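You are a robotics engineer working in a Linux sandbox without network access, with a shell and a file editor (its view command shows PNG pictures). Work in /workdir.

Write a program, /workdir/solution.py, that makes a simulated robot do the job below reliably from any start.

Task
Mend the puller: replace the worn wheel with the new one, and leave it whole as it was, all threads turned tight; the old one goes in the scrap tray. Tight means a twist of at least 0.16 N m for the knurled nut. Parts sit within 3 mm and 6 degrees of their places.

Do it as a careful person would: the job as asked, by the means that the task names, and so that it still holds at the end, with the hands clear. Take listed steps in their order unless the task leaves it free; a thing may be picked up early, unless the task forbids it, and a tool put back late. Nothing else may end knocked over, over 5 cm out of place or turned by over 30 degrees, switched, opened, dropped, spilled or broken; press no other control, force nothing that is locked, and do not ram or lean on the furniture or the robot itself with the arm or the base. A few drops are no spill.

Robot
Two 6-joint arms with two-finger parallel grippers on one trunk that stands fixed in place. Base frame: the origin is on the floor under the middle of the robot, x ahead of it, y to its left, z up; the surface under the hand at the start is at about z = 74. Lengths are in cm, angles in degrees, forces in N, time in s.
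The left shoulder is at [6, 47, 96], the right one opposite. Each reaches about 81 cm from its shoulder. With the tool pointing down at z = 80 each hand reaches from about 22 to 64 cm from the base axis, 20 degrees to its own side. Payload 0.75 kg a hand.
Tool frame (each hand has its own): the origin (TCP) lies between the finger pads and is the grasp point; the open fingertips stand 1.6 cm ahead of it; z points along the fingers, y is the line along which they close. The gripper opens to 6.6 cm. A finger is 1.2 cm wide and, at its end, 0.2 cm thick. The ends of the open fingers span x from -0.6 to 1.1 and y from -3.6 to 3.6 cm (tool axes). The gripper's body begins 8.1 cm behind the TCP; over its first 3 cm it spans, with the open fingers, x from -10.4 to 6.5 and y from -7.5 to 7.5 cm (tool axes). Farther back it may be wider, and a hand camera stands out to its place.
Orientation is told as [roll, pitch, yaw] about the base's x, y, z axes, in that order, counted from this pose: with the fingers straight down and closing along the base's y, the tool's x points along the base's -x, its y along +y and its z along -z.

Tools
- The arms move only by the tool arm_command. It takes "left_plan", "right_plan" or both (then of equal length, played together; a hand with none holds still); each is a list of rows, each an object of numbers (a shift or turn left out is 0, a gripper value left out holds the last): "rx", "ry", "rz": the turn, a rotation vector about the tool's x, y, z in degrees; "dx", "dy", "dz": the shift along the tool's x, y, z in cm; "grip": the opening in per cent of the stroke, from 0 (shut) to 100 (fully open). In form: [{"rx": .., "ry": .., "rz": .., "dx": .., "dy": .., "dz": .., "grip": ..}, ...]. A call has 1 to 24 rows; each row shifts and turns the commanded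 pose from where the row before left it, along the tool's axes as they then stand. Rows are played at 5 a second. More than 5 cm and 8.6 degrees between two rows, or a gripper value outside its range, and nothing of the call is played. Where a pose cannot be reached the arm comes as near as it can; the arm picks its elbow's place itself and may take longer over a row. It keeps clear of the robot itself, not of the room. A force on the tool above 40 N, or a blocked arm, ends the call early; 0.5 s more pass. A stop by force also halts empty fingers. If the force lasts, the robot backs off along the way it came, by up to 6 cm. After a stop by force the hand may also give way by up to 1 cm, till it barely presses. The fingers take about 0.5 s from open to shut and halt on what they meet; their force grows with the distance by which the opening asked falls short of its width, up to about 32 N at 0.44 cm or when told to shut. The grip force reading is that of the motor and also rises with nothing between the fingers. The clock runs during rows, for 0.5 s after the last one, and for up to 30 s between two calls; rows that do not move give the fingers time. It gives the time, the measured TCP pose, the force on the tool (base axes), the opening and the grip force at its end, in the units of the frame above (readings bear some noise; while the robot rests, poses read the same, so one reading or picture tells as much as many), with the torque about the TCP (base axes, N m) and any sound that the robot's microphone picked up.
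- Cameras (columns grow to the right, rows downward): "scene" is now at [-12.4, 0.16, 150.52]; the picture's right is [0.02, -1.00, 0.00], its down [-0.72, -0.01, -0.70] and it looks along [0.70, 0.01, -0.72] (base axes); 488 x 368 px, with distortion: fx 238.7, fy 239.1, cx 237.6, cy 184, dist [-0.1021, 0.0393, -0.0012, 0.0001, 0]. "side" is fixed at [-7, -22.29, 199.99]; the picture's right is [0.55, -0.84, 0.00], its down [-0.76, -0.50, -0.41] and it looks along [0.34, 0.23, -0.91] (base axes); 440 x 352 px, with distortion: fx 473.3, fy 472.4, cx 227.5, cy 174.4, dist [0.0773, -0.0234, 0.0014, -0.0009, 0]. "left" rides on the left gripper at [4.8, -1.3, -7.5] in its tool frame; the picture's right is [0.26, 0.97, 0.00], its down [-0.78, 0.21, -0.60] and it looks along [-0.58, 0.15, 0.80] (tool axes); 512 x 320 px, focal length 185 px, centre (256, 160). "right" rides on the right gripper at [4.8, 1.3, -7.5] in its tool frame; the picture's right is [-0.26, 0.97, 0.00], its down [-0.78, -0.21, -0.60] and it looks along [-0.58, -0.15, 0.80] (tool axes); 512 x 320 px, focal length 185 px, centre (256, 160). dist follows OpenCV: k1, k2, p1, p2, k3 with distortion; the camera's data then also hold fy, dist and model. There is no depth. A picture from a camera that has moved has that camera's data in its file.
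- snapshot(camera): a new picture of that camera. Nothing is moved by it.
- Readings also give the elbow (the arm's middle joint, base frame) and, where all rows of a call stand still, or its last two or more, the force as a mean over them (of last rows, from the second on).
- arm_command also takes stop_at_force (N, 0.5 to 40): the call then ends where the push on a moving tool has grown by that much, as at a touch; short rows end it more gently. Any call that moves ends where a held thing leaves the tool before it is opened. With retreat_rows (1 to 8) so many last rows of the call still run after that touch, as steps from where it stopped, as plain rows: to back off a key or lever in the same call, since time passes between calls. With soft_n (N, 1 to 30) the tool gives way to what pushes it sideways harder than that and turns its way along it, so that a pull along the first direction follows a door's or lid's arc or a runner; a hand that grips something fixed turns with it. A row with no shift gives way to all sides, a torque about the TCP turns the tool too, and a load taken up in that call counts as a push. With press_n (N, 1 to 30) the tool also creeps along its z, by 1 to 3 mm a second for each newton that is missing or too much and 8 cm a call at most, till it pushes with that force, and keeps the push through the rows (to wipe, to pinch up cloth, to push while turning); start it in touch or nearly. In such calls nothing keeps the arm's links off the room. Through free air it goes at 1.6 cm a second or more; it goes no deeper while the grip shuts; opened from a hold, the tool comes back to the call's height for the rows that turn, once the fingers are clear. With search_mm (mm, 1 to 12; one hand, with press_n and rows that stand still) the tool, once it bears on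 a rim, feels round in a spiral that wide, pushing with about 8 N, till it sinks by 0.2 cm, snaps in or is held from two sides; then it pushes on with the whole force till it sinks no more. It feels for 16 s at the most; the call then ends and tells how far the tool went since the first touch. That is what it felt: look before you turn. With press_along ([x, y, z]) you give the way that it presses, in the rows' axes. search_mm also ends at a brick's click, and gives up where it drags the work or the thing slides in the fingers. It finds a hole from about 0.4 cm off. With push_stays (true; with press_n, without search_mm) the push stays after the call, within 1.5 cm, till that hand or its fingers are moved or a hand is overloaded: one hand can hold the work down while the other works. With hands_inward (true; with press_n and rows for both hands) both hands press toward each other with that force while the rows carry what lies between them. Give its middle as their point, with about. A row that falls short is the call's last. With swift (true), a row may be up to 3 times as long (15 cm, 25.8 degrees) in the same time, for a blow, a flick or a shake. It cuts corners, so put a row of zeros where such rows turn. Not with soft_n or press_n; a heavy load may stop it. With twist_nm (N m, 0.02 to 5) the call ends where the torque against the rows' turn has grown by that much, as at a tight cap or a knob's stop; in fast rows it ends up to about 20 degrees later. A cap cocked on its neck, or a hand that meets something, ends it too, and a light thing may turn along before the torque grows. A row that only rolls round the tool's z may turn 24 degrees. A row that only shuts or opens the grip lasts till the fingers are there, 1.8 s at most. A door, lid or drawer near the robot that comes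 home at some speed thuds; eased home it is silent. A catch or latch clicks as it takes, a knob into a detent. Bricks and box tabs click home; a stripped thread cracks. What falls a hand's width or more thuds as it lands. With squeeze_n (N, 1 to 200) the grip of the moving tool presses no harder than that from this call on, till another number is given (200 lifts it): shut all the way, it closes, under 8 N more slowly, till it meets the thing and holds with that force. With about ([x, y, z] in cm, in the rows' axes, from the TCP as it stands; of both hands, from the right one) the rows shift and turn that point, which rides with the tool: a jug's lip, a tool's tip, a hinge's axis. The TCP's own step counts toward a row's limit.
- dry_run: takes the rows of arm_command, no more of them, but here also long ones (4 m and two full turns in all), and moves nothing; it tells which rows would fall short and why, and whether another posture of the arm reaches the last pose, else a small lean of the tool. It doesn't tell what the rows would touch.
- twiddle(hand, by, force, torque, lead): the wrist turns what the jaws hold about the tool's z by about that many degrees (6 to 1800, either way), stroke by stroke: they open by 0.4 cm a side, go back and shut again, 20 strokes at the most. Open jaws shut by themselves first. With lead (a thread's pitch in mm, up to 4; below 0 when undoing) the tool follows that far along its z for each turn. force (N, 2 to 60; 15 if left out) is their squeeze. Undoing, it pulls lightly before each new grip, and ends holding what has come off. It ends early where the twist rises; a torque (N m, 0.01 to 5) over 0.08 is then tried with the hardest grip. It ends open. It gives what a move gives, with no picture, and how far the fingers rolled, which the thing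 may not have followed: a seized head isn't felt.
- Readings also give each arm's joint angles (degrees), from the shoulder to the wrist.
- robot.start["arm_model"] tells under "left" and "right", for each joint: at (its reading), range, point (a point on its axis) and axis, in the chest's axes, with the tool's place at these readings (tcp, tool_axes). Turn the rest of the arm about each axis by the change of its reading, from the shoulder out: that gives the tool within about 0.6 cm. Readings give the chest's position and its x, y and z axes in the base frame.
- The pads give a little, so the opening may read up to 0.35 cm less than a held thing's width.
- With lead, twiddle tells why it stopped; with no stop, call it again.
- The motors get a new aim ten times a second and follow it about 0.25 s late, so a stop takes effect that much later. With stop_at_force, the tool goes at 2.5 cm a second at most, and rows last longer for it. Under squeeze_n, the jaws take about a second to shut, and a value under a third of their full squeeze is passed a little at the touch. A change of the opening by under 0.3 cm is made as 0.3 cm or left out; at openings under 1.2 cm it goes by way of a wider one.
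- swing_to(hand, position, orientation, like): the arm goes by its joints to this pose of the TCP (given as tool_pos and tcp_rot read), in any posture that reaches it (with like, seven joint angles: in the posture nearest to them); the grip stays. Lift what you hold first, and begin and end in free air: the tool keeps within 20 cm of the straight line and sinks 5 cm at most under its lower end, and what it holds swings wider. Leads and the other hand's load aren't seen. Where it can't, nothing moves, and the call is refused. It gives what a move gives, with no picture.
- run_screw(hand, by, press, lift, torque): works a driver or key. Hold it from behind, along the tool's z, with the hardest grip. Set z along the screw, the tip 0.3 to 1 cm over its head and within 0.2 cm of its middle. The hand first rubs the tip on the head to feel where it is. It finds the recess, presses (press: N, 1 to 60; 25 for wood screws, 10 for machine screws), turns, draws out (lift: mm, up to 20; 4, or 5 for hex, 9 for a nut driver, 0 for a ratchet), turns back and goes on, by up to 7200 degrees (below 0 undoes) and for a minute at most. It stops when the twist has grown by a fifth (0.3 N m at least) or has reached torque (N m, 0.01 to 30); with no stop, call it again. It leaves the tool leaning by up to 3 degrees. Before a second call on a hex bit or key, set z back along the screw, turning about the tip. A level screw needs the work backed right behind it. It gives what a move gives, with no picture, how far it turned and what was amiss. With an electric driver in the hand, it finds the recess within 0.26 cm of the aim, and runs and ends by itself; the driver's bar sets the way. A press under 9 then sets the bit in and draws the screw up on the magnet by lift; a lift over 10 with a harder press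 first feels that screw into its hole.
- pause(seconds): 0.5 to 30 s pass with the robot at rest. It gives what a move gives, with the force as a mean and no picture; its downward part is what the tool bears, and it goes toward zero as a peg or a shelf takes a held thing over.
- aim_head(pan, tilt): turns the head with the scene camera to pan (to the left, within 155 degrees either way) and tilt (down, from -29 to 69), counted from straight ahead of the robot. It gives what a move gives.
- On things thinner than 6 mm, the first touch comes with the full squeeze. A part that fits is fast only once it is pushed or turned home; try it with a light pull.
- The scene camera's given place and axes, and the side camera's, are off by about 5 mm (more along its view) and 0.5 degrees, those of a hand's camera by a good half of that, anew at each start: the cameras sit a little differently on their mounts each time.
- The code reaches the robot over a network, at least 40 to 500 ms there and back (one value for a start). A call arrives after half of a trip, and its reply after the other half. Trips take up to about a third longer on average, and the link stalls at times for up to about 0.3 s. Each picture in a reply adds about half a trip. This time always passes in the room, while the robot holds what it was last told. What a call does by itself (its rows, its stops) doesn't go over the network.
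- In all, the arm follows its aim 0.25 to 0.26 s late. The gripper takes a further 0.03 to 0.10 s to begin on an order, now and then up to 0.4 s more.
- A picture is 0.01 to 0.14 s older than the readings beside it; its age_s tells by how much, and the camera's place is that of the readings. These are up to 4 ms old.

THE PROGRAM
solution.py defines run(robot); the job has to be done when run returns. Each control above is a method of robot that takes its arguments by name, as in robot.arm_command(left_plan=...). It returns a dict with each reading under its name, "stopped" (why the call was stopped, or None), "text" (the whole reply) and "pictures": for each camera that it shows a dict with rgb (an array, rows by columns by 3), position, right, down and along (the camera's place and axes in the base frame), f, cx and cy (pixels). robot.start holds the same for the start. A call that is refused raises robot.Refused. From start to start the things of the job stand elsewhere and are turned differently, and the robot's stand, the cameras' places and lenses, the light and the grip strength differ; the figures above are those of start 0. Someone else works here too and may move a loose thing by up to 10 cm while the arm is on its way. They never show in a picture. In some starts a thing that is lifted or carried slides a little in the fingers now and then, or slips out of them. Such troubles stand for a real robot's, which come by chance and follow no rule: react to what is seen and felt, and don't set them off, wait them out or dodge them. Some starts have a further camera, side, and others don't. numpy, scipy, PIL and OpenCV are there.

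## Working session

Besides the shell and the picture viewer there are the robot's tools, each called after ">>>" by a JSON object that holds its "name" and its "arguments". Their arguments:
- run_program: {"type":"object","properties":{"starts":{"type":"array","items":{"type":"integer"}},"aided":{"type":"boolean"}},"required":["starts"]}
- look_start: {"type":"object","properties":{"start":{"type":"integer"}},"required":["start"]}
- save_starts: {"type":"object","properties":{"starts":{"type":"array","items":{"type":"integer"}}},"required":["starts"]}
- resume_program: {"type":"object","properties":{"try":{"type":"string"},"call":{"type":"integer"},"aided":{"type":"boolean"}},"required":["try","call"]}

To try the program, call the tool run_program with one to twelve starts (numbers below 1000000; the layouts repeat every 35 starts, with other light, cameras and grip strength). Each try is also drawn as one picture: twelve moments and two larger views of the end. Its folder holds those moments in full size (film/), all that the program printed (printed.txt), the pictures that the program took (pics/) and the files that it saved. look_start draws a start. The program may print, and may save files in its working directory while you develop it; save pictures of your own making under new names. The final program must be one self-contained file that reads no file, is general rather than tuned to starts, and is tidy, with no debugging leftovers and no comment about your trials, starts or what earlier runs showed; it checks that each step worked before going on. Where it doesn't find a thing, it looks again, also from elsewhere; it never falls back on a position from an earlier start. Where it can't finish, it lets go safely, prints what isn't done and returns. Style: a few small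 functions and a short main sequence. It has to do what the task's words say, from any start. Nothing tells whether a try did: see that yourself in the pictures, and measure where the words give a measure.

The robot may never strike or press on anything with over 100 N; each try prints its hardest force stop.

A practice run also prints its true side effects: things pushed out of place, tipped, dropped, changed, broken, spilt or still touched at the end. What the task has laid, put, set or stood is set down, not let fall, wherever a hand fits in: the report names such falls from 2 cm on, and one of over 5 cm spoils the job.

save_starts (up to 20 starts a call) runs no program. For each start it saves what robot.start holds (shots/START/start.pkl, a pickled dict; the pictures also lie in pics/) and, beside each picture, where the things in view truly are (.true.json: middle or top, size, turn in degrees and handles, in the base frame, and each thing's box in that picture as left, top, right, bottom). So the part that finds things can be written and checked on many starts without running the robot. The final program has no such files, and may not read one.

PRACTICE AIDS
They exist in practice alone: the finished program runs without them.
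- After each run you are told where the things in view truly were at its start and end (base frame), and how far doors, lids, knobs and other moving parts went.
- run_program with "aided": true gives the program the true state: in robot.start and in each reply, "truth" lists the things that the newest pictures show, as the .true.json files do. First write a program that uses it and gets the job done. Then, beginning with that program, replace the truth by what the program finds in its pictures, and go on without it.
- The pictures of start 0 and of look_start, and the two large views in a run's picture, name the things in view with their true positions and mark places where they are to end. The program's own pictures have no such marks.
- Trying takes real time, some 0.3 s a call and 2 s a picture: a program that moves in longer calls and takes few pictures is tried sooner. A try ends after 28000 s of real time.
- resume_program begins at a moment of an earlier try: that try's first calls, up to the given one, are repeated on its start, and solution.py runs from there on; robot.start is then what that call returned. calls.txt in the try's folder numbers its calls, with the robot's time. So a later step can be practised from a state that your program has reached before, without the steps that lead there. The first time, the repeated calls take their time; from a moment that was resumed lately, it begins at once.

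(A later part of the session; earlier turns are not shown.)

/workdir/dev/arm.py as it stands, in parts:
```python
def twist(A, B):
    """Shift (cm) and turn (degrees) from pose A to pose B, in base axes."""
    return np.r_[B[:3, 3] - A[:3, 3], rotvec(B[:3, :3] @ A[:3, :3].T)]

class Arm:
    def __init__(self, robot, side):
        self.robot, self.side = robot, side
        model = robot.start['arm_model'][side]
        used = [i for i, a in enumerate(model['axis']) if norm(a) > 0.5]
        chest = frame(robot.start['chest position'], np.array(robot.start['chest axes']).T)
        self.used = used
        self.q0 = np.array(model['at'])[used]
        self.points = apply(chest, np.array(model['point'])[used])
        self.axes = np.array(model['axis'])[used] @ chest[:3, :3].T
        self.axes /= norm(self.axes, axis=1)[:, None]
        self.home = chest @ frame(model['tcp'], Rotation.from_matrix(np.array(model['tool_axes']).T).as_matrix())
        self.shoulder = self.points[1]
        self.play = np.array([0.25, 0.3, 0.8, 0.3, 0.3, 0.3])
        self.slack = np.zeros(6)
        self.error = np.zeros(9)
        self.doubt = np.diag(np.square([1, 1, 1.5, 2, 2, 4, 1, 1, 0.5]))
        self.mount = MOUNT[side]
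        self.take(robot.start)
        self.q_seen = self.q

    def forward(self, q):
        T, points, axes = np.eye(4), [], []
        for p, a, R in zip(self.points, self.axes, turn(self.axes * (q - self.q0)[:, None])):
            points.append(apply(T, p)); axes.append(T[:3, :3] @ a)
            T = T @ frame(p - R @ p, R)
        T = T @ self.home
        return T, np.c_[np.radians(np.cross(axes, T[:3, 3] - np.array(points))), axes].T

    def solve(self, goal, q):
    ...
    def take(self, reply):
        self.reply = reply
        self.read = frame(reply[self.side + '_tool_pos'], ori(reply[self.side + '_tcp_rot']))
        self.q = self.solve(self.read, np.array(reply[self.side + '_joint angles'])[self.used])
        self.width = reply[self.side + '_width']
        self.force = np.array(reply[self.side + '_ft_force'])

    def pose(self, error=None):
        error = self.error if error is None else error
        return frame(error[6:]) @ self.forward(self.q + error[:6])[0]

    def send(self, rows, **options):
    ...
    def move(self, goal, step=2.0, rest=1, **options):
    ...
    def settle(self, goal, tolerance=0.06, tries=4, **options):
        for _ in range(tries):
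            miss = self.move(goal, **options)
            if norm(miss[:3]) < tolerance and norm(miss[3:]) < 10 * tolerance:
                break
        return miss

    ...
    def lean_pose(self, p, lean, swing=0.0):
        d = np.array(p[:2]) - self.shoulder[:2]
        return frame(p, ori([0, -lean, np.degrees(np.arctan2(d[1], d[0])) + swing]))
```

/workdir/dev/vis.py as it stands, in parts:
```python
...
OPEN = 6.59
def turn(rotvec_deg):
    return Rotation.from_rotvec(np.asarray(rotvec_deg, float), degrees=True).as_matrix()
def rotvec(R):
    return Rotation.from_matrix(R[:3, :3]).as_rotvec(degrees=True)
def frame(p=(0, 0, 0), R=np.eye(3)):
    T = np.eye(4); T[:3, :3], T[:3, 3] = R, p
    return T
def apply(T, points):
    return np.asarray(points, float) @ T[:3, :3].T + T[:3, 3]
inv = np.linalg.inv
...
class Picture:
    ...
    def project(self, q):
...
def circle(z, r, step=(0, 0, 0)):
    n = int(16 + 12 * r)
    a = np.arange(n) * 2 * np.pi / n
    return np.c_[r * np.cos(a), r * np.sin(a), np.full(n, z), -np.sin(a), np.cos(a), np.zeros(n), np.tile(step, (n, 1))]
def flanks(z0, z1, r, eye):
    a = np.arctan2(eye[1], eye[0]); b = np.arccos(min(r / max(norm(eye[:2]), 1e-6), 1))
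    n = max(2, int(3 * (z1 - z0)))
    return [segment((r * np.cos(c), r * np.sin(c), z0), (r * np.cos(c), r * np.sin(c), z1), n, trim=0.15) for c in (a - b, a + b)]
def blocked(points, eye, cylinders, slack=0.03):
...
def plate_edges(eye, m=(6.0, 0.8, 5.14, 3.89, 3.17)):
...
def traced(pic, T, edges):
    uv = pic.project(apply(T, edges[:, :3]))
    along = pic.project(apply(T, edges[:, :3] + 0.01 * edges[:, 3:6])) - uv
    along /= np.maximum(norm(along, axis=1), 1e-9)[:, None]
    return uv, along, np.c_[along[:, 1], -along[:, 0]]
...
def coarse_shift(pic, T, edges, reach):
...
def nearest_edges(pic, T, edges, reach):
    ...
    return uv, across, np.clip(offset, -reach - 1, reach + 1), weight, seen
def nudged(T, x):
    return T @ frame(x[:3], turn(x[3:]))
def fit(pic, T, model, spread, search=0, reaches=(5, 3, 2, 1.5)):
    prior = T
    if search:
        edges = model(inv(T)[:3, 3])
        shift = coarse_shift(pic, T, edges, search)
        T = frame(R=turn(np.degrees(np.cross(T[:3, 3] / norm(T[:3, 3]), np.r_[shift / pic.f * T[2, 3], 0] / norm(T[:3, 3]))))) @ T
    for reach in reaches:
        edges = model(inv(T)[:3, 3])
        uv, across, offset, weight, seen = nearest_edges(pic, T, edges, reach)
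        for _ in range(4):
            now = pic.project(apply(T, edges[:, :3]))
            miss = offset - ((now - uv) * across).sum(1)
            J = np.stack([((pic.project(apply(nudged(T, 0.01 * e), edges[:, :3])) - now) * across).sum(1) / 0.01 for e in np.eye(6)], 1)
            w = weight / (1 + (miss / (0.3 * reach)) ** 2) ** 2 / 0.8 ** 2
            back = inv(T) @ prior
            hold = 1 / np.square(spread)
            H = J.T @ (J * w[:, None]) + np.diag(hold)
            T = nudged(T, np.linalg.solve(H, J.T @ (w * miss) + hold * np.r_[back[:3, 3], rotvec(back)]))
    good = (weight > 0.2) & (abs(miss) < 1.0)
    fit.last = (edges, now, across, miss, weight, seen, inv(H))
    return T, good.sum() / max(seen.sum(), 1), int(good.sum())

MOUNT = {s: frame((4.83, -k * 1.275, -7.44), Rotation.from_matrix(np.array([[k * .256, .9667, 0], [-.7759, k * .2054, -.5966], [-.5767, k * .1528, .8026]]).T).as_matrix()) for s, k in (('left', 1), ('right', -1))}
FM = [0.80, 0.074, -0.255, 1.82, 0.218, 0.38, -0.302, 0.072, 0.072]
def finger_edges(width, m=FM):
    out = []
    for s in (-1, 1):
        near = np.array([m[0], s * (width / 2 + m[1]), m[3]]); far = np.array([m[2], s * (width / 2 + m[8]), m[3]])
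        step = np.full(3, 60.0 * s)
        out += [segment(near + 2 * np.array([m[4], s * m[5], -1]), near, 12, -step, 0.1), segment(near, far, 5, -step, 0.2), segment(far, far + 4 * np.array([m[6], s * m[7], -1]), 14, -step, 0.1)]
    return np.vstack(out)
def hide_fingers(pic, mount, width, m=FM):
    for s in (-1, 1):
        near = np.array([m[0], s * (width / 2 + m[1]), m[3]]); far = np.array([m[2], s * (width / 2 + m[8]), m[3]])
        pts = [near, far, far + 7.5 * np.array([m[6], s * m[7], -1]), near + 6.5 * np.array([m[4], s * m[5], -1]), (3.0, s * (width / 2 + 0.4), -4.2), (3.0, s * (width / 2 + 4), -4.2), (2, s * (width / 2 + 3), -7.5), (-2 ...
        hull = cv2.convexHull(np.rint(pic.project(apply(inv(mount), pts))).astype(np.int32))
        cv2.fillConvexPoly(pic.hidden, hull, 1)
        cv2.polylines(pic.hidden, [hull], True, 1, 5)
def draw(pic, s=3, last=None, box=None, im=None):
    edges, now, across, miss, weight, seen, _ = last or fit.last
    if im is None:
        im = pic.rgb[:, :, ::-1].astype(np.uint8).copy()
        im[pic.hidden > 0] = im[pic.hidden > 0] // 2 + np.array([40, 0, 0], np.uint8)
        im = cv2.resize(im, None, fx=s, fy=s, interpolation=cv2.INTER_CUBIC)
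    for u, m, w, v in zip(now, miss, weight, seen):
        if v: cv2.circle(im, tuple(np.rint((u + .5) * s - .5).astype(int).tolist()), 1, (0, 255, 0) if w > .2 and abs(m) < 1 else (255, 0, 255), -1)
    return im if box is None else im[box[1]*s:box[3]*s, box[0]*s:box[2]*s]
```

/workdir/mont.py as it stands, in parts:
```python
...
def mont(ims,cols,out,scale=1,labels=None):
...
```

```bash
cd /workdir; ls runs; cat runs/006*/printed.txt; grep -h play runs/00[78]*/printed.txt
```

```text
003_start0
004_start0
005_start0
006_start0
006_start2
006_start3
q [51.65 20.73 80.87  0.02 58.45  0.19] [51.6 20.7 80.9  0.1 58.4  0.1]
play [-0.09  0.82 -0.53 -0.18  0.31 -0.17] [ 0.17 -0.81  0.52  0.14 -0.37  0.26]
q [ 48.62  19.43 110.03   0.03  35.29  -0.14] [ 48.6  19.4 110.1   0.1  35.3  -0.2]
play [-0.11  0.69 -0.33 -0.19  0.11 -0.14] [ 0.12 -0.72  0.49  0.19 -0.33  0.15]
q [55.03 50.17 35.28 -0.09 94.49 -0.52] [55.  50.3 35.  -0.1 94.7 -0.5]
REACH ['left hand out of reach, approached as far as the arm can: row 2 (row 2: the arm would meet the other arm; short by 0.6 cm and 0.0 degrees)']
play [-0.5   0.59 -0.83 -0.29  0.54 -0.24] [ 0.26 -1.1   0.92  0.19 -0.63  0.23]
[38.5, 0.5, 96] [-0.07 -0.26  0.07  0.14  0.33 -0.13] [-0.61 -0.34 -0.31 -0.19  0.5  -1.06] [ 5.7 -9.5 -0.3]
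[38.5, 0.5, 96] [ 0.32  0.1  -0.3   0.38  0.15  0.37] [ 0.26  1.7  -1.58  0.44  1.53 -0.51] [-5.3  6.1 -1.3]
[38.5, 0.5, 96] [-0.2  -0.16 -0.12 -0.08 -0.06 -0.46] [-0.4   1.   -0.72 -0.63  0.4  -0.11] [-5.2  6.  -2.9]
[40, 3, 93] [-0.07 -0.21  0.41 -0.04 -0.27  0.05] [-0.23 -1.11  0.31 -0.49 -0.15  0.97] [ 5.8 -8.  -0.6]
[40, 3, 93] [ 0.25  0.25 -0.15  0.14 -0.01  0.11] [ 0.06 -0.95 -0.78 -1.02  0.76 -0.1 ] [ 0.2 -0.3 -3.4]
[40, 3, 93] [-0.17 -0.31  0.36 -0.06  0.07  0.05] [-0.08  0.22  0.02 -1.24  0.31  0.86] [ 3.6 -4.5  0.8]
[38.5, 0.5, 92] [ 0.26  0.2  -0.23  0.05 -0.08  0.17] [ 0.17  1.11 -0.66 -1.19  0.34  0.39] [-5.6  7.3 -0.5]
[38.5, 0.5, 92] [-0.21 -0.29  0.42 -0.35 -0.02  0.07] [-0.14  0.79  0.48 -0.78 -0.43  0.72] [-1.1  1.3  0.1]
[38.5, 0.5, 92] [ 0.34  0.22 -0.09 -0.16 -0.11  0.14] [-0.17 -1.06 -0.65  1.1   0.22 -0.54] [ 1.  -0.9 -3.3]
[38.7, 0.3, 92] [-0.4   0.03 -0.2   0.52  0.13 -0.34] [-0.01  0.86 -0.45  0.06 -0.6  -0.61] [-4.   6.9 -0.5]
[38.7, 0.3, 92] [ 0.43 -0.19  0.5  -0.68 -0.59  0.22] [ 0.44 -0.99  0.1  -1.46  0.8   1.15] [ 4.8 -7.7 -1. ]
[38.7, 0.3, 92] [-0.45  0.06 -0.34  0.58  0.75 -0.22] [-0.36 -0.89 -0.66  0.28 -0.13  0.78] [ 1.4 -0.6 -2.7]
[38.7, 0.3, 91] [ 0.5   0.04  0.49 -0.19 -0.25  0.22] [-0.13  1.05 -0.12  0.91  0.08 -1.44] [-1.4  3.1  0.9]
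[38.7, 0.3, 91] [-0.15 -0.09 -0.04 -0.14  0.02 -0.05] [-0.59  0.93 -0.76  1.17  0.58 -0.58] [-4.3  6.4  0.5]
[38.7, 0.3, 91] [ 0.42 -0.01  0.62 -0.19 -0.25  0.02] [ 0.08 -0.71 -0.24  1.12  0.41 -0.52] [ 6.3 -7.9 -1.6]
[38.6, 0.5, 91] [-0.13 -0.11 -0.1  -0.14 -0.33 -0.01] [-0.31 -1.11 -0.51 -0.34 -0.08  0.52] [ 1.3 -0.6 -3.5]
[38.6, 0.5, 91] [ 0.37  0.01  0.23 -0.11 -0.19  0.55] [ 0.36 -0.82  0.22 -2.   -0.45  2.7 ] [ 5.3 -7.8 -1. ]
[38.6, 0.5, 91] [-0.31 -0.22 -0.13 -0.03  0.21 -0.35] [-0.17  1.16 -1.   -0.04  0.94  0.57] [-4.5  7.4 -0.9]
[38.6, 0.5, 93] [ 0.32  0.18 -0.12 -0.14  0.02  0.39] [-0.05 -0.92 -0.84  1.46  0.47 -1.19] [ 0.3 -1.1 -3.7]
[38.6, 0.5, 93] [-0.1  -0.23  0.24 -0.03 -0.13 -0.45] [-0.42  0.81  0.31  0.94 -0.3  -2.  ] [ 0.7 -2.6  1.8]
[38.6, 0.5, 93] [ 0.28  0.13 -0.09 -0.06 -0.27  0.39] [ 0.41  1.03 -0.8  -0.21  0.31  0.01] [-5.5  6.8 -1.1]
13.087456226348877
q [51.58 20.83 81.21  0.1  58.81 -0.05] [51.6 20.7 81.4  0.1 58.7  0. ]
play [-0.08  0.68 -0.27 -0.31  0.04 -0.14] [ 0.07 -0.85  0.61  0.4  -0.26  0.03]
q [ 48.62  19.21 110.11   0.73  35.73  -0.36] [ 48.6  19.1 110.2   0.7  35.6  -0.2]
play [-0.24  0.7  -0.35 -0.08  0.05 -0.27] [ 0.23 -0.69  0.51  0.2  -0.33  0.29]
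q [55.02 51.4  32.93 -0.   95.72  0.14] [55.  51.1 33.4  0.  95.5  0.2]
play [-0.05  1.02 -0.68 -0.19  0.28 -0.2 ] [-0.01 -1.02  0.75  0.24 -0.4   0.09]
[38.5, 0.5, 96] [ 0.14 -0.13 -0.19  0.3   0.09  0.1 ] [-0.88 -0.33 -0.18 -1.66  0.36 -0.05] [ 6.5 -9.3  0.5]
[38.5, 0.5, 96] [ 0.04 -0.17 -0.2   0.38  0.15  0.1 ] [ 3.46  1.68 -2.21 -1.89  2.69  2.91] [-1.4  1.9  0.3]
[38.5, 0.5, 96] [-0.16 -0.11  0.01 -0.27  0.04 -0.3 ] [ 4.91  0.85 -0.61  0.25  0.02 -0.64] [-5.6  7.1 -1.3]
[40, 3, 93] [ 0.24 -0.03 -0.05  0.22  0.05  0.15] [-6.06 -0.52 -0.07  0.5   0.41 -0.79] [ 3.5 -5.7 -1.1]
[40, 3, 93] [ 0.   -0.04  0.06 -0.06  0.07  0.08] [-0.9   1.03 -1.23 -0.66  1.41 -0.32] [-4.2  5.4 -0.8]
[40, 3, 93] [-0.11  0.09  0.   -0.16 -0.12 -0.09] [-0.03  0.61  0.01  1.12 -0.53  0.48] [-4.7  6.3 -0.5]
[38.5, 0.5, 92] [-0.14  0.29 -0.15  0.25  0.17  0.07] [-0.71  0.61  0.27  0.96 -1.62 -0.83] [-4.1  6.1 -0.8]
[38.5, 0.5, 92] [-0.04  0.22 -0.21  0.3   0.1   0.  ] [-3.47 -1.13  1.79  0.59 -1.4  -1.18] [ 4.9 -7.4 -0.8]
[38.5, 0.5, 92] [-0.08 -0.17  0.04  0.08  0.06 -0.03] [ 5.38 -0.78  0.3  -1.29  0.09  0.25] [ 5.1 -8.1 -0.5]
[38.7, 0.3, 92] [-0.16 -0.17  0.17 -0.24  0.17  0.02] [ 6.49  0.95 -1.31  0.16  1.51  1.83] [-4.3  7.2 -1.1]
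[38.7, 0.3, 92] [-0.04  0.01 -0.1  -0.14  0.02  0.09] [ 1.25 -0.5  -0.51  1.32 -0.1   1.55] [-0.8  1.9 -2.9]
[38.7, 0.3, 92] [ 0.06 -0.1   0.04  0.05 -0.08 -0.45] [ 0.43 -0.78  0.36  1.39 -0.29 -2.58] [ 5.2 -8.3 -0.5]
[38.7, 0.3, 91] [ 0.09 -0.11  0.27 -0.38 -0.5  -0.11] [ 1.95  0.77  1.    0.12 -2.1  -1.14] [0.8 0.1 1.5]
[38.7, 0.3, 91] [ 0.02 -0.   -0.08  0.08  0.06  0.02] [ 0.45 -0.87  0.87 -1.01 -0.82 -0.97] [ 5.  -7.6 -0.1]
[38.7, 0.3, 91] [-0.04  0.05 -0.12  0.11  0.19  0.19] [ 0.27  1.06 -0.88 -0.85  0.86  0.3 ] [-4.4  7.  -0.8]
[38.6, 0.5, 91] [-0.01  0.01 -0.05  0.03  0.13  0.22] [ 0.2  -0.94  0.97 -0.77 -0.8   2.57] [ 7.  -8.2 -1.3]
[38.6, 0.5, 91] [ 0.04 -0.04  0.    0.05 -0.08 -0.21] [ 0.03  0.69  0.69 -0.85  1.18 -0.58] [-0.3  0.8  1.9]
[38.6, 0.5, 91] [-0.09  0.1   0.05 -0.19  0.1   0.08] [-1.38  0.65 -0.23  0.07  0.14 -1.08] [-4.7  6.4  0.4]
[38.6, 0.5, 93] [ 0.01  0.09 -0.26  0.3   0.1  -0.01] [-2.23 -0.83 -0.79  0.61  0.95 -1.22] [ 0.  -1.  -3.2]
[38.6, 0.5, 93] [ 0.17 -0.26  0.5  -0.68 -0.25  0.09] [-2.68  0.96 -0.06 -0.08  1.22 -1.07] [ 1.  -1.5  2.2]
[38.6, 0.5, 93] [ 0.09 -0.01  0.07 -0.19 -0.25  0.09] [-2.07  0.87 -0.86  0.41  0.11 -0.38] [-5.   6.8 -1.2]
13.816932439804077
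q [51.44 20.77 80.68  0.15 58.1  -0.46] [51.5 20.7 80.7  0.1 58.1 -0.4]
play [-0.1   0.93 -0.58 -0.17  0.27 -0.12] [ 0.15 -0.93  0.68  0.15 -0.41  0.16]
q [ 48.57  19.38 110.24  -0.15  35.53  -0.34] [ 48.6  19.4 110.2  -0.2  35.6  -0.2]
play [-0.12  0.56 -0.32 -0.35  0.23 -0.01] [ 0.16 -0.73  0.37  0.27 -0.21  0.03]
q [55.25 50.59 34.6  -0.2  94.96 -0.32] [55.3 50.5 34.6 -0.2 95.  -0.3]
play [-0.08  0.85 -0.19 -0.29  0.08 -0.19] [ 0.08 -0.44 -0.58  0.24  0.3  -0.06]
[38.5, 0.5, 96] [-0.01 -0.07 -0.23 -0.08  0.29  0.44] [-0.87 -0.6   0.98 -0.52 -1.77  2.71] [ 5.3 -9.5 -0.1]
[38.5, 0.5, 96] [ 0.05  0.02 -0.11  0.41 -0.06 -0.05] [-0.38  1.41  0.18 -0.12  0.82  1.23] [-1.8  3.  -0.5]
[38.5, 0.5, 96] [-0.04 -0.02 -0.23  0.19  0.25 -0.09] [-0.35  1.41 -1.17 -0.49  1.56  0.08] [-5.5  6.5 -0.6]
[40, 3, 93] [ 0.13  0.02  0.25  0.04 -0.21  0.25] [-1.35 -1.1   0.07 -0.18  0.74  1.63] [ 6.8 -7.4  0.8]
[40, 3, 93] [-0.02 -0.08  0.1  -0.02 -0.14  0.02] [ 0.47 -1.02 -1.4  -1.63  1.35  2.53] [ 2.8 -1.  -2.7]
[40, 3, 93] [-0.1  -0.04 -0.04  0.14 -0.01 -0.18] [ 2.69 -0.97 -0.95 -1.33  1.31  0.79] [ 1.2 -0.2 -4. ]
[38.5, 0.5, 92] [ 0.07  0.06 -0.22  0.    0.35 -0.06] [-1.8   1.34 -0.98  0.67  0.84 -3.38] [-4.9  6.6 -1.1]
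[38.5, 0.5, 92] [ 0.11  0.11  0.03  0.05 -0.08  0.08] [-2.66  0.89 -0.8   0.68  0.86 -1.27] [-4.2  6.  -0.7]
[38.5, 0.5, 92] [-0.17 -0.11 -0.08 -0.27  0.04  0.07] [ 1.19 -1.08  1.79 -0.57 -1.66  0.87] [ 1.  -1.5 -1.6]
[38.7, 0.3, 92] [-0.11 -0.01  0.06 -0.05  0.08  0.06] [ 2.05  0.77 -0.64  1.19 -0.95  2.1 ] [-3.   5.2 -0.1]
[38.7, 0.3, 92] [ 0.04 -0.12  0.48 -0.19 -0.25  0.03] [ 2.02 -1.3  -0.4   0.42  1.39  2.24] [ 6.6 -7.1 -0.3]
[38.7, 0.3, 92] [-0.03 -0.16  0.34 -0.22 -0.04 -0.04] [ 2.17 -1.11 -2.3  -0.67  3.    1.24] [ 0.6 -1.3 -3.2]
[38.7, 0.3, 91] [ 0.1   0.01 -0.24  0.22  0.04 -0.17] [-0.14  1.56  0.5   1.01 -0.81 -1.26] [-2.9  3.7 -0.1]
[38.7, 0.3, 91] [ 0.05  0.15 -0.04  0.19 -0.1  -0.24] [-2.37  0.83 -0.36  0.73 -1.   -3.82] [-3.   3.9 -0.1]
[38.7, 0.3, 91] [ 0.05  0.07 -0.01 -0.05  0.08  0.36] [-2.01 -1.08  1.29 -1.03 -1.31  1.4 ] [ 2.3 -3.3 -1.4]
[38.6, 0.5, 91] [ 0.08 -0.01  0.39 -0.68 -0.25  0.16] [-2.5  -1.84  1.86 -0.23 -3.61  0.86] [ 5.6 -8.5 -0.1]
[38.6, 0.5, 91] [ 0.01 -0.06 -0.05  0.03  0.13 -0.11] [-1.26 -0.7   0.31  1.62 -0.1  -0.64] [ 6.2 -7.3 -0.7]
[38.6, 0.5, 91] [-0.04 -0.06 -0.17  0.14 -0.02  0.06] [ 0.54  1.33 -1.13  0.3   0.68  0.98] [-3.3  4.2 -1.4]
[38.6, 0.5, 93] [-0.06 -0.08  0.09  0.03  0.13  0.09] [ 2.1  -0.87 -1.89 -0.87  2.92  2.45] [ 0.7 -1.2 -3.2]
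[38.6, 0.5, 93] [-0.14 -0.09 -0.08  0.03  0.13 -0.31] [ 2.44  1.13 -1.04 -0.17  1.15 -1.04] [-4.   5.1 -1.9]
[38.6, 0.5, 93] [-0.09 -0.03 -0.12  0.08  0.06 -0.07] [ 2.2   1.1  -0.73  0.97  0.64 -0.82] [-2.6  4.4 -1.9]
14.603071689605713grep: runs/00[78]*/printed.txt: No such file or directory
```

```bash
cd /workdir; cat > dev/e5.py <<'E'
def run(robot):
    B=Arm(robot,'right'); B.move(B.lean_pose([30,-25,108],0))
    A=Arm(robot,'left')
    A.move(A.lean_pose([38.5,3,97],20))
    A.move(A.lean_pose([38.5,.5,94],20))
    log=[];qc=A.q.copy();q0=qc.copy()
    sg=np.array([1,-1,1,1,-1,1.])
    for d in [1.0,1.0]+[-.15]*16+[.15]*16+[-2.5,2.5,-2.5,0,0,0,2.5,0,0,0]:
        row=inv(A.forward(qc)[0])@A.forward(qc+d*sg)[0];qc=qc+d*sg
        A.send([dict(zip(('dx','dy','dz','rx','ry','rz'),np.r_[row[:3,3],rotvec(row)].tolist())),{'dx':0.}])
        log.append(np.r_[(qc-q0)[0],(A.q-q0)*sg,(np.array(A.reply['left_joint angles'])[A.used]-q0)*sg,A.reply['clock']])
    np.save('log.npy',log)
E
cat dev/vis.py dev/arm.py dev/e5.py > solution.py
```

```text
(no output)
```

>>> {"name": "run_program", "arguments": {"starts": [2]}}

```text
start 2: the program ran to its end; ended at 61 s after 47 calls; force stops 0; side effects: none; picture: runs/007_start2/film.png
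truly, at the start (base frame, cm): wheel middle [30.4, 16.0, 75.1], turned -19.0 degrees; wheel middle [38.5, 0.5, 83.1], turned -90.0 degrees; toothed pulley middle [38.5, 0.5, 85.2], turned -90.0 degrees; knurled nut middle [38.5, 0.5, 87.3], turned -90.0 degrees; worn wheel middle [38.5, 0.5, 78.5], turned -90.0 degrees; scrap tray top [39.5, -14.7, 74.4], turned -90.0 degrees; binding thread cone middle [28.5, -29.2, 82.4], turned -40.0 degrees; binding thread cone middle [41.0, -29.2, 82.4], turned 10.0 degrees; scrap tray middle [39.5, -14.7, 75.5], turned -90.0 degrees; binding thread cone middle [53.5, -29.2, 82.4], turned -90.0 degrees; square post middle [50.0, -39.7, 86.6], turned -90.0 degrees; puller leaflet middle [61.0, -0.1, 87.3], turned -98.0 degrees; square post middle [56.0, -39.7, 86.6], turned -90.0 degrees
truly, at the end (base frame, cm): wheel middle [30.4, 16.0, 75.1], turned -19.0 degrees; wheel middle [38.5, 0.5, 83.1], turned -90.0 degrees; toothed pulley middle [38.5, 0.5, 85.2], turned -90.0 degrees; knurled nut middle [38.5, 0.5, 87.3], turned -90.0 degrees; worn wheel middle [38.5, 0.5, 78.5], turned -90.0 degrees; scrap tray top [39.5, -14.7, 74.4], turned -90.0 degrees; scrap tray middle [39.5, -14.7, 75.5], turned -90.0 degrees; binding thread cone middle [28.5, -29.2, 82.4], turned -40.0 degrees; puller leaflet middle [61.0, -0.1, 87.3], turned -98.0 degrees; binding thread cone middle [41.0, -29.2, 82.4], turned 10.0 degrees; square post middle [50.0, -39.7, 86.6], turned -90.0 degrees; binding thread cone middle [53.5, -29.2, 82.4], turned -90.0 degrees; square post middle [56.0, -39.7, 86.6], turned -90.0 degrees; post holder middle [53.0, -39.7, 75.6], turned 0.0 degrees
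```

```bash
cd /workdir; ls runs/007*; python3 -c "
import numpy as np,glob
np.set_printoptions(precision=2,suppress=True,linewidth=160)
L=np.load(glob.glob('runs/007*/**/log.npy',recursive=True)[0])
for r in L: print('%5.2f'%r[0],' '.join('%5.2f'%x for x in r[0]-r[7:13]),'|',' '.join('%5.2f'%x for x in r[1:7]-r[7:13]))"
```

```text
calls.txt
film
film.png
log.npy
pics
printed.txt
solution.py
 1.00 -0.08  0.98  0.87  0.54 -0.05 -0.18 |  0.08 -0.06 -0.19 -0.02 -0.16 -0.06
 2.00  0.12  1.78  1.07  0.14  0.15  0.42 |  0.00 -0.13 -0.17  0.02 -0.01 -0.02
 1.85 -0.03  1.63  0.92 -0.11 -0.10  0.27 |  0.02 -0.09 -0.14 -0.02 -0.11  0.05
 1.70 -0.18  1.48  0.57  0.04 -0.55  0.12 |  0.01 -0.05 -0.11  0.02 -0.04 -0.01
 1.55 -0.33  1.23  0.42  0.19 -0.20 -0.03 | -0.01 -0.16 -0.17  0.07 -0.10 -0.06
 1.40 -0.38  1.08  0.27  0.04 -0.35 -0.18 |  0.05 -0.10 -0.16 -0.03 -0.05 -0.05
 1.25 -0.23  0.93  0.32 -0.01 -0.30 -0.03 |  0.01 -0.03  0.02  0.02  0.04 -0.12
 1.10 -0.38  0.78  0.37  0.14 -0.15 -0.18 |  0.05 -0.05 -0.08 -0.01 -0.05  0.00
 0.95 -0.33  0.63  0.22  0.19 -0.30 -0.13 | -0.01 -0.11 -0.19  0.06 -0.10  0.03
 0.80 -0.38  0.48  0.17  0.04 -0.45 -0.18 | -0.03 -0.06 -0.03  0.03 -0.00 -0.06
 0.65 -0.13  0.33  0.22 -0.11 -0.40  0.07 |  0.02 -0.09 -0.09 -0.01 -0.13 -0.05
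 0.50 -0.28  0.18  0.27  0.44 -0.35 -0.08 |  0.04 -0.10 -0.08  0.03 -0.03 -0.05
 0.35 -0.43  0.03  0.12  0.29 -0.50 -0.23 |  0.03 -0.13 -0.13  0.03 -0.05 -0.06
 0.20 -0.38 -0.12 -0.03  0.14 -0.65 -0.18 | -0.07 -0.07 -0.03  0.04 -0.01 -0.14
 0.05 -0.43 -0.17 -0.18  0.19 -0.70 -0.23 |  0.01 -0.03 -0.13  0.06 -0.05 -0.06
-0.10 -0.38 -0.32 -0.33  0.04 -0.85 -0.18 |  0.03 -0.03 -0.13  0.02 -0.05 -0.01
-0.25 -0.33 -0.07  0.02  0.29 -0.50 -0.33 | -0.03 -0.07 -0.15  0.06 -0.13 -0.06
-0.40 -0.48 -0.02  0.07  0.34 -0.45 -0.48 | -0.06 -0.07 -0.12  0.08  0.00 -0.08
-0.25 -0.33  0.13  0.32  0.19 -0.20 -0.23 | -0.04 -0.02  0.00 -0.04 -0.03  0.03
-0.10 -0.18  0.28  0.47  0.34 -0.05 -0.08 | -0.04 -0.07 -0.11 -0.03 -0.08  0.02
 0.05 -0.03  0.43  0.62  0.39 -0.10  0.07 | -0.04 -0.14 -0.18 -0.02 -0.09 -0.03
 0.20 -0.08  0.58  0.77  0.54  0.05 -0.08 |  0.04 -0.10 -0.14 -0.02  0.01 -0.07
 0.35 -0.13  0.73  0.82  0.69 -0.20 -0.03 |  0.01 -0.07 -0.08  0.02 -0.06 -0.03
 0.50  0.02  0.88  0.97  0.24 -0.05  0.02 |  0.02 -0.12 -0.16 -0.04 -0.09 -0.04
 0.65 -0.03  1.03  0.92  0.29 -0.00  0.07 | -0.03 -0.15 -0.25  0.03 -0.14 -0.08
 0.80  0.02  1.18  1.07  0.44  0.15  0.02 |  0.02 -0.12 -0.18  0.05 -0.10 -0.07
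 0.95  0.07  1.33  0.72  0.09 -0.10  0.07 |  0.00 -0.07 -0.18 -0.07 -0.04  0.08
 1.10  0.02  1.38  0.87  0.44  0.05 -0.18 |  0.03 -0.13 -0.16  0.04 -0.05 -0.06
 1.25 -0.03  1.53  1.02  0.49 -0.10 -0.23 |  0.00 -0.00  0.02 -0.07  0.01 -0.01
 1.40 -0.08  1.68  1.07  0.64  0.05 -0.38 |  0.05 -0.04 -0.12 -0.10 -0.10  0.04
 1.55 -0.03  1.73  1.02  0.79 -0.00 -0.33 |  0.02 -0.15 -0.17 -0.02 -0.04 -0.05
 1.70 -0.08  1.78  1.07  0.84  0.05 -0.38 |  0.04 -0.06 -0.22  0.02 -0.16 -0.12
 1.85  0.07  1.63  0.92  0.19 -0.00 -0.23 |  0.05 -0.11 -0.13  0.02 -0.07  0.00
 2.00  0.02  1.78  1.07  0.34  0.15 -0.08 |  0.02 -0.11 -0.19 -0.01 -0.13  0.08
-0.50  0.02 -0.12 -0.33  0.14 -0.65 -0.38 |  0.04 -0.11 -0.24  0.02 -0.18 -0.00
 2.00 -0.08  1.38  0.37  0.44 -0.45  0.02 |  0.04 -0.08 -0.11 -0.03 -0.01 -0.03
-0.50  0.12 -0.02 -0.03  0.04 -0.45 -0.38 |  0.03 -0.07 -0.19 -0.08 -0.06 -0.01
-0.50  0.12  0.08  0.17  0.14 -0.25 -0.38 |  0.01 -0.08 -0.19  0.07 -0.06 -0.16
-0.50  0.12  0.08  0.27  0.14 -0.25 -0.38 |  0.01 -0.13 -0.18  0.07 -0.09 -0.16
-0.50  0.12  0.08  0.27  0.14 -0.25 -0.38 |  0.06 -0.14 -0.22 -0.06 -0.12 -0.04
 2.00 -0.38  1.48  0.87  0.44 -0.15 -0.08 | -0.07 -0.06  0.04  0.04  0.03 -0.08
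 2.00 -0.38  1.48  0.77  0.44 -0.15 -0.08 | -0.06 -0.02 -0.04  0.04  0.02 -0.08
 2.00 -0.28  1.48  0.77  0.44 -0.15 -0.08 |  0.03  0.00 -0.02  0.04  0.02 -0.08
 2.00 -0.28  1.38  0.67  0.44 -0.15 -0.08 |  0.04 -0.07 -0.11 -0.01 -0.00  0.05
```

```bash
cd /workdir; python3 - <<'E'
s=open('dev/vis.py').read()
a=s.index('def nudged');b=s.index('MOUNT =')
s=s[:a]+'''def nudged(T, x):
    return T @ frame(x[:3], turn(x[3:]))
def fit(pic, placed, model, doubt, search=0, reaches=(4, 2.5, 1.5, 1.5)):
    """placed(x) is the thing's pose in the camera's frame, for a correction x with the covariance doubt."""
    x, hold, eye = np.zeros(len(doubt)), inv(doubt), np.eye(len(doubt))
    for reach in ([0] if search else []) + list(reaches):
        T = placed(x)
        edges = model(inv(T)[:3, 3])
        if len(edges) < 8:
            return x, doubt, 0.0, 0
        if reach:
            uv, across, offset, weight, seen = nearest_edges(pic, T, edges, reach)
        else:
            uv, _, across = traced(pic, T, edges)
            offset, weight = across @ coarse_shift(pic, T, edges, search), np.full(len(uv), 0.1)
        J = np.stack([((pic.project(apply(placed(x + 0.01 * e), edges[:, :3])) - uv) * across).sum(1) / 0.01 for e in eye], 1)
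        step = np.zeros(len(x))
        for _ in range(5):
            miss = offset - J @ step
            w = weight / (1 + (miss / (0.35 * (reach or 100))) ** 2) ** 2 / 0.8 ** 2
            H = J.T @ (J * w[:, None]) + hold
            step = np.linalg.solve(H, J.T @ (w * offset) - hold @ x)
        x = x + step
    good = (weight > 0.2) & (abs(miss) < 1.0)
    fit.last = (edges, pic.project(apply(placed(x), edges[:, :3])), across, miss, weight, seen, inv(H))
    return x, inv(H), good.sum() / max(seen.sum(), 1), int(good.sum())

'''+s[b:]
a=s.index('def hide_fingers');b=s.index('def draw')
s=s[:a]+'''def hide(pic, points):
    hull = cv2.convexHull(np.rint(np.clip(pic.project(points), -3000, 3000)).astype(np.int32))
    cv2.fillConvexPoly(pic.hidden, hull, 1)
    cv2.polylines(pic.hidden, [hull], True, 1, 4)
def hide_fingers(pic, mount, width):
    for s in (-1, 1):
        for piece in (((0.8, 0.07, 1.82), (-0.26, 0.07, 1.82), (-2.2, 0.4, -5), (2.0, 2.2, -3.8), (2.0, 0.3, -5), (0, 3, -5)),
                      ((2.6, 0.8, -3.9), (2.6, 3.2, -3.9), (2.6, 3.2, -6), (-2.5, 0.4, -5), (-2.5, 0.4, -7.5), (2.6, 0.4, -6), (2, 0.5, -3.4))):
            hide(pic, apply(inv(mount), [(x, s * (width / 2 + y), z) for x, y, z in piece]))
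'''+s[b:]
open('dev/vis.py','w').write(s)
s=open('dev/arm.py').read()
s=s.replace("[0.25, 0.3, 0.8, 0.3, 0.3, 0.3]","[0.15, 0.75, 0.35, 0.15, 0.2, 0.12]")
open('dev/arm.py','w').write(s)
E
cat > dev/parts.py <<'E'

PARTS = {
 'worn':   dict(cyl=[(0, 2.2, 2.72)], marks=[(2.2, 1.8), (2.2, 0.85)], h=2.2, d=5.5),
 'wheel':  dict(cyl=[(0, 2.2, 2.78)], marks=[(2.2, 1.8), (2.2, 0.85)], h=2.2, d=5.6),
 'sleeve': dict(cyl=[(0, 2.4, 1.6)], marks=[(2.4, 0.85)], h=2.4, d=3.2),
 'pulley': dict(cyl=[(0, 0.2, 2.25), (0.2, 1.9, 2.0), (1.9, 2.1, 2.25)], marks=[(2.1, 0.85)], h=2.1, d=4.5),
 'nut':    dict(cyl=[(0, 0.7, 1.2), (0.7, 2.0, 1.9)], marks=[(2.0, 0.55)], h=2.0, d=3.8),
}
SEATS = [3.4, 5.6, 8.0, 10.2, 12.3]
SHAFT = [(0.8, 1.3, 3.5), (1.3, 3.4, 2.0), (3.4, 12.0, 0.8), (12.0, 14.0, 0.5)]
def round_edges(eye, cyl, marks=()):
    out = [circle(z, r) for z, r in marks]
    for z0, z1, r in cyl:
        out += [circle(z1, r)] + ([circle(z0, r)] if z1 - z0 > 0.3 else []) + (flanks(z0, z1, r, eye) if z1 - z0 > 0.6 else [])
    return out
def puller_model(stack, shaft=False):
    cyl = [(s + a, s + b, r) for n, s in zip(stack, SEATS) for a, b, r in PARTS[n]['cyl']]
    marks = [(s + z, r) for n, s in zip(stack, SEATS) for z, r in PARTS[n]['marks']]
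    def model(eye):
        e = np.vstack(plate_edges(eye))
        e = e[~blocked(e[:, :3], eye, cyl + SHAFT, -0.15)]
        if cyl or shaft:
            r = np.vstack(round_edges(eye, cyl + (SHAFT if shaft else []), marks))
            e = np.vstack([e, r[~blocked(r[:, :3], eye, cyl + SHAFT)]])
        return e
    return model
def part_model(name):
    def model(eye):
        r = np.vstack(round_edges(eye, PARTS[name]['cyl'], PARTS[name]['marks']))
        return r[~blocked(r[:, :3], eye, PARTS[name]['cyl'])]
    return model

LOG = []
def snap(A, tag=''):
    reply = A.robot.snapshot(camera=A.side)
    pic = Picture(reply['pictures'][A.side])
    hide_fingers(pic, A.mount, A.width)
    pic.truth = reply.get('truth')
    LOG.append(dict(tag=tag, side=A.side, data=reply['pictures'][A.side], truth=reply.get('truth'), q=A.q, read=A.read, width=A.width, mount=A.mount, pose=A.pose(), error=A.error))
    return pic
def calibrate(A):
    pic = Picture(A.robot.snapshot(camera=A.side)['pictures'][A.side])
    placed = lambda x: nudged(inv(MOUNT[A.side]), x)
    x, _, share, n = fit(pic, placed, lambda eye: finger_edges(A.width), np.diag(np.square([.4, .4, .4, .05, .05, .05])), 18, (8, 5, 3, 2, 1.5))
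    A.mount = inv(placed(x))
    print('mount', x[:3], share)
def locate(A, pic, puller, stack, search=0, shaft=False):
    moved = abs(A.q - A.q_seen)
    doubt = A.doubt + np.diag(np.square(np.r_[0.08 + 0.02 * moved, [0.05] * 3]))
    x, doubt, share, n = fit(pic, lambda x: inv(A.pose(A.error + x) @ A.mount) @ puller, puller_model(stack, shaft), doubt, search, (6, 4, 2.5, 1.5) if search else (4, 2.5, 1.5, 1.5))
    before = A.pose()
    if share > 0.5:
        A.error, A.doubt, A.q_seen = A.error + x, doubt, A.q
    LOG[-1].update(pose=A.pose(), error=A.error, stack=list(stack))
    print('  locate %.2f %d' % (share, n), twist(before, A.pose()), A.error)
def grip(A, opening, **o):
    A.send([{'grip': float(np.clip(opening / OPEN * 100, 0, 100))}, {'dx': 0.0}], **o)
def tr(pic, name):
    return [(t['centre'], t['tilt'], t['yaw']) for t in (pic.truth['things'] if isinstance(pic.truth, dict) else pic.truth) if t['name'] == name and 'centre' in t]
np.set_printoptions(precision=2,suppress=True,linewidth=160)
E
cat > dev/e6.py <<'E'
def run(robot):
    B=Arm(robot,'right'); B.move(B.lean_pose([30,-25,108],0))
    A=Arm(robot,'left')
    P=frame((38.5,.5,74));c=P[:3,3]
    stack=['worn','sleeve','wheel','pulley','nut']
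    A.move(A.lean_pose(c+(0,0,24),20)); calibrate(A)
    locate(A,snap(A),P,stack,30)
    for off,lean,sw in (((0,0,19),25,0),((-3,5,17),35,0),((0,0,19),15,50),((0,0,19),15,-40),((0,0,18),0,0)):
        A.move(A.lean_pose(c+off,lean,sw)); locate(A,snap(A),P,stack,12)
    print(A.settle(A.lean_pose(c+(0,0,16.5),0),.1)); locate(A,snap(A),P,stack)
    print(A.settle(A.lean_pose(c+(0,0,14.4),0),.1)); locate(A,snap(A),P,stack)
    print(A.settle(A.lean_pose(c+(0,0,14.4),0),.1))
    grip(A,0); print('w',A.width,A.reply['left_finger_force']); p=snap(A,'grip nut'); print(tr(p,'knurled nut'))
    for k in range(3):
        r=robot.twiddle(hand='left',by=-360,force=20,lead=-1.5); A.take(r)
        print([l for l in r['text'].split('\n') if not l.startswith(('right','chest','head','left_','left j'))],A.pose()[:3,3],A.width,r['stopped'])
        p=snap(A,'undo'); print(tr(p,'knurled nut'))
    pickle.dump(LOG,open('log.pkl','wb'))
E
cat dev/vis.py dev/arm.py dev/parts.py dev/e6.py > solution.py
```

```text
(no output)
```

>>> {"name": "run_program", "arguments": {"starts": [0], "aided": true}}

```text
start 0: the program ran to its end; ended at 224 s after 33 calls; force stops 0; side effects: none; picture: runs/008_start0/film.png
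truly, at the start (base frame, cm): wheel middle [35.4, 16.2, 75.1], turned 81.0 degrees; wheel middle [38.5, 0.5, 83.1], turned -90.0 degrees; toothed pulley middle [38.5, 0.5, 85.2], turned -90.0 degrees; knurled nut middle [38.5, 0.5, 87.3], turned -90.0 degrees; worn wheel middle [38.5, 0.5, 78.5], turned -90.0 degrees; scrap tray top [39.5, -14.7, 74.4], turned -90.0 degrees; binding thread cone middle [28.5, -29.2, 82.4], turned -40.0 degrees; scrap tray middle [39.5, -14.7, 75.5], turned -90.0 degrees; binding thread cone middle [41.0, -29.2, 82.4], turned 10.0 degrees; binding thread cone middle [53.5, -29.2, 82.4], turned -90.0 degrees; square post middle [50.0, -39.7, 86.6], turned -90.0 degrees; puller leaflet middle [64.8, 1.5, 87.3], turned -92.0 degrees; square post middle [56.0, -39.7, 86.6], turned -90.0 degrees
truly, at the end (base frame, cm): wheel middle [35.4, 16.2, 75.1], turned 81.0 degrees; wheel middle [38.5, 0.5, 83.1], turned -90.0 degrees; toothed pulley middle [38.5, 0.5, 85.2], turned -90.0 degrees; knurled nut middle [38.5, 0.5, 87.6], turned -1.0 degrees; worn wheel middle [38.5, 0.5, 78.5], turned -90.0 degrees; scrap tray top [39.5, -14.7, 74.4], turned -90.0 degrees; scrap tray middle [39.5, -14.7, 75.5], turned -90.0 degrees; puller leaflet middle [64.8, 1.5, 87.3], turned -92.0 degrees; binding thread cone middle [28.5, -29.2, 82.4], turned -40.0 degrees; binding thread cone middle [41.0, -29.2, 82.4], turned 10.0 degrees; square post middle [50.0, -39.7, 86.6], turned -90.0 degrees; binding thread cone middle [53.5, -29.2, 82.4], turned -90.0 degrees; square post middle [56.0, -39.7, 86.6], turned -90.0 degrees; post holder middle [53.0, -39.7, 75.6], turned 0.0 degrees
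mount [ 0.16 -0.06  0.04] 0.5645161290322581
  locate 0.55 136 [-0.32  0.26  0.73  1.15  2.2   3.47] [-0.07 -0.5  -0.29  0.03  3.    3.58  0.14 -0.51  0.38]
  locate 0.39 87 [0. 0. 0. 0. 0. 0.] [-0.07 -0.5  -0.29  0.03  3.    3.58  0.14 -0.51  0.38]
  locate 0.52 197 [ 0.65 -0.32 -0.3   0.45 -0.43 -0.6 ] [-0.94  0.14 -1.36  0.94  3.57  1.18  0.04 -0.9   0.07]
  locate 0.81 224 [ 0.18 -0.   -0.92 -2.14 -1.33  1.46] [-1.14  0.96 -0.83  0.42  0.06  3.36 -0.5  -0.25  0.02]
  locate 0.42 127 [0. 0. 0. 0. 0. 0.] [-1.14  0.96 -0.83  0.42  0.06  3.36 -0.5  -0.25  0.02]
  locate 0.82 272 [-0.04 -0.31 -0.15  0.19 -0.54 -0.08] [-0.36  0.7   0.01 -0.14 -0.67  4.04 -0.06 -0.24  0.05]
[ 0.04  0.06 -0.15  0.16  0.02  0.04]
  locate 0.86 283 [-0.    0.01  0.    0.09 -0.06 -0.05] [-0.3   0.69  0.02 -0.23 -0.64  4.05 -0.04 -0.23  0.05]
[-0.13  0.1   0.08  0.06  0.3  -0.1 ]
  locate 0.83 272 [-0.01 -0.02  0.12 -0.05 -0.09 -0.08] [-0.27  0.61  0.01 -0.28 -0.63  4.   -0.05 -0.23  0.08]
[ 0.01 -0.07  0.03 -0.3  -0.09 -0.02]
w 3.63 32.0
[([38.5, 0.5, 87.4], 0, -90.0)]
['clock: 128.9', 'fingers rolled: -346.0', 'strokes: 7'] [38.91  0.35 88.82] 6.55 None
[([38.5, 0.5, 87.5], 0, -106.0)]
['clock: 158.0', 'fingers rolled: -34.0', 'strokes: 3', 'stopped: the arm has no room for the strokes'] [38.85  0.55 89.  ] 3.7 the arm has no room for the strokes
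[([38.5, 0.5, 87.5], 0, -72.0)]
['clock: 223.0', 'fingers rolled: -72.0', 'strokes: 4'] [38.9   0.34 88.59] 6.59 None
[([38.5, 0.5, 87.6], 0, -1.0)]
```

```bash
cd /workdir; cat runs/008*/calls.txt | tail -12 | tr '\n' ';'; python3 -c "
from mont import *
import glob
fs=sorted(glob.glob('runs/008_start0/pics/*left.png'))[1:]
mont([cv2.imread(f)[:240,100:400] for f in fs],5,'v/a.png',1.25,[f[-13:-4] for f in fs])
"
```

```text
22 32.5 s arm_command;23 33.7 s arm_command;24 34.0 s snapshot;25 35.3 s arm_command;26 37.2 s arm_command;27 37.5 s snapshot;28 128.9 s twiddle;29 129.2 s snapshot;30 158.0 s twiddle;31 158.3 s snapshot;32 223.0 s twiddle;33 223.2 s snapshot;
```

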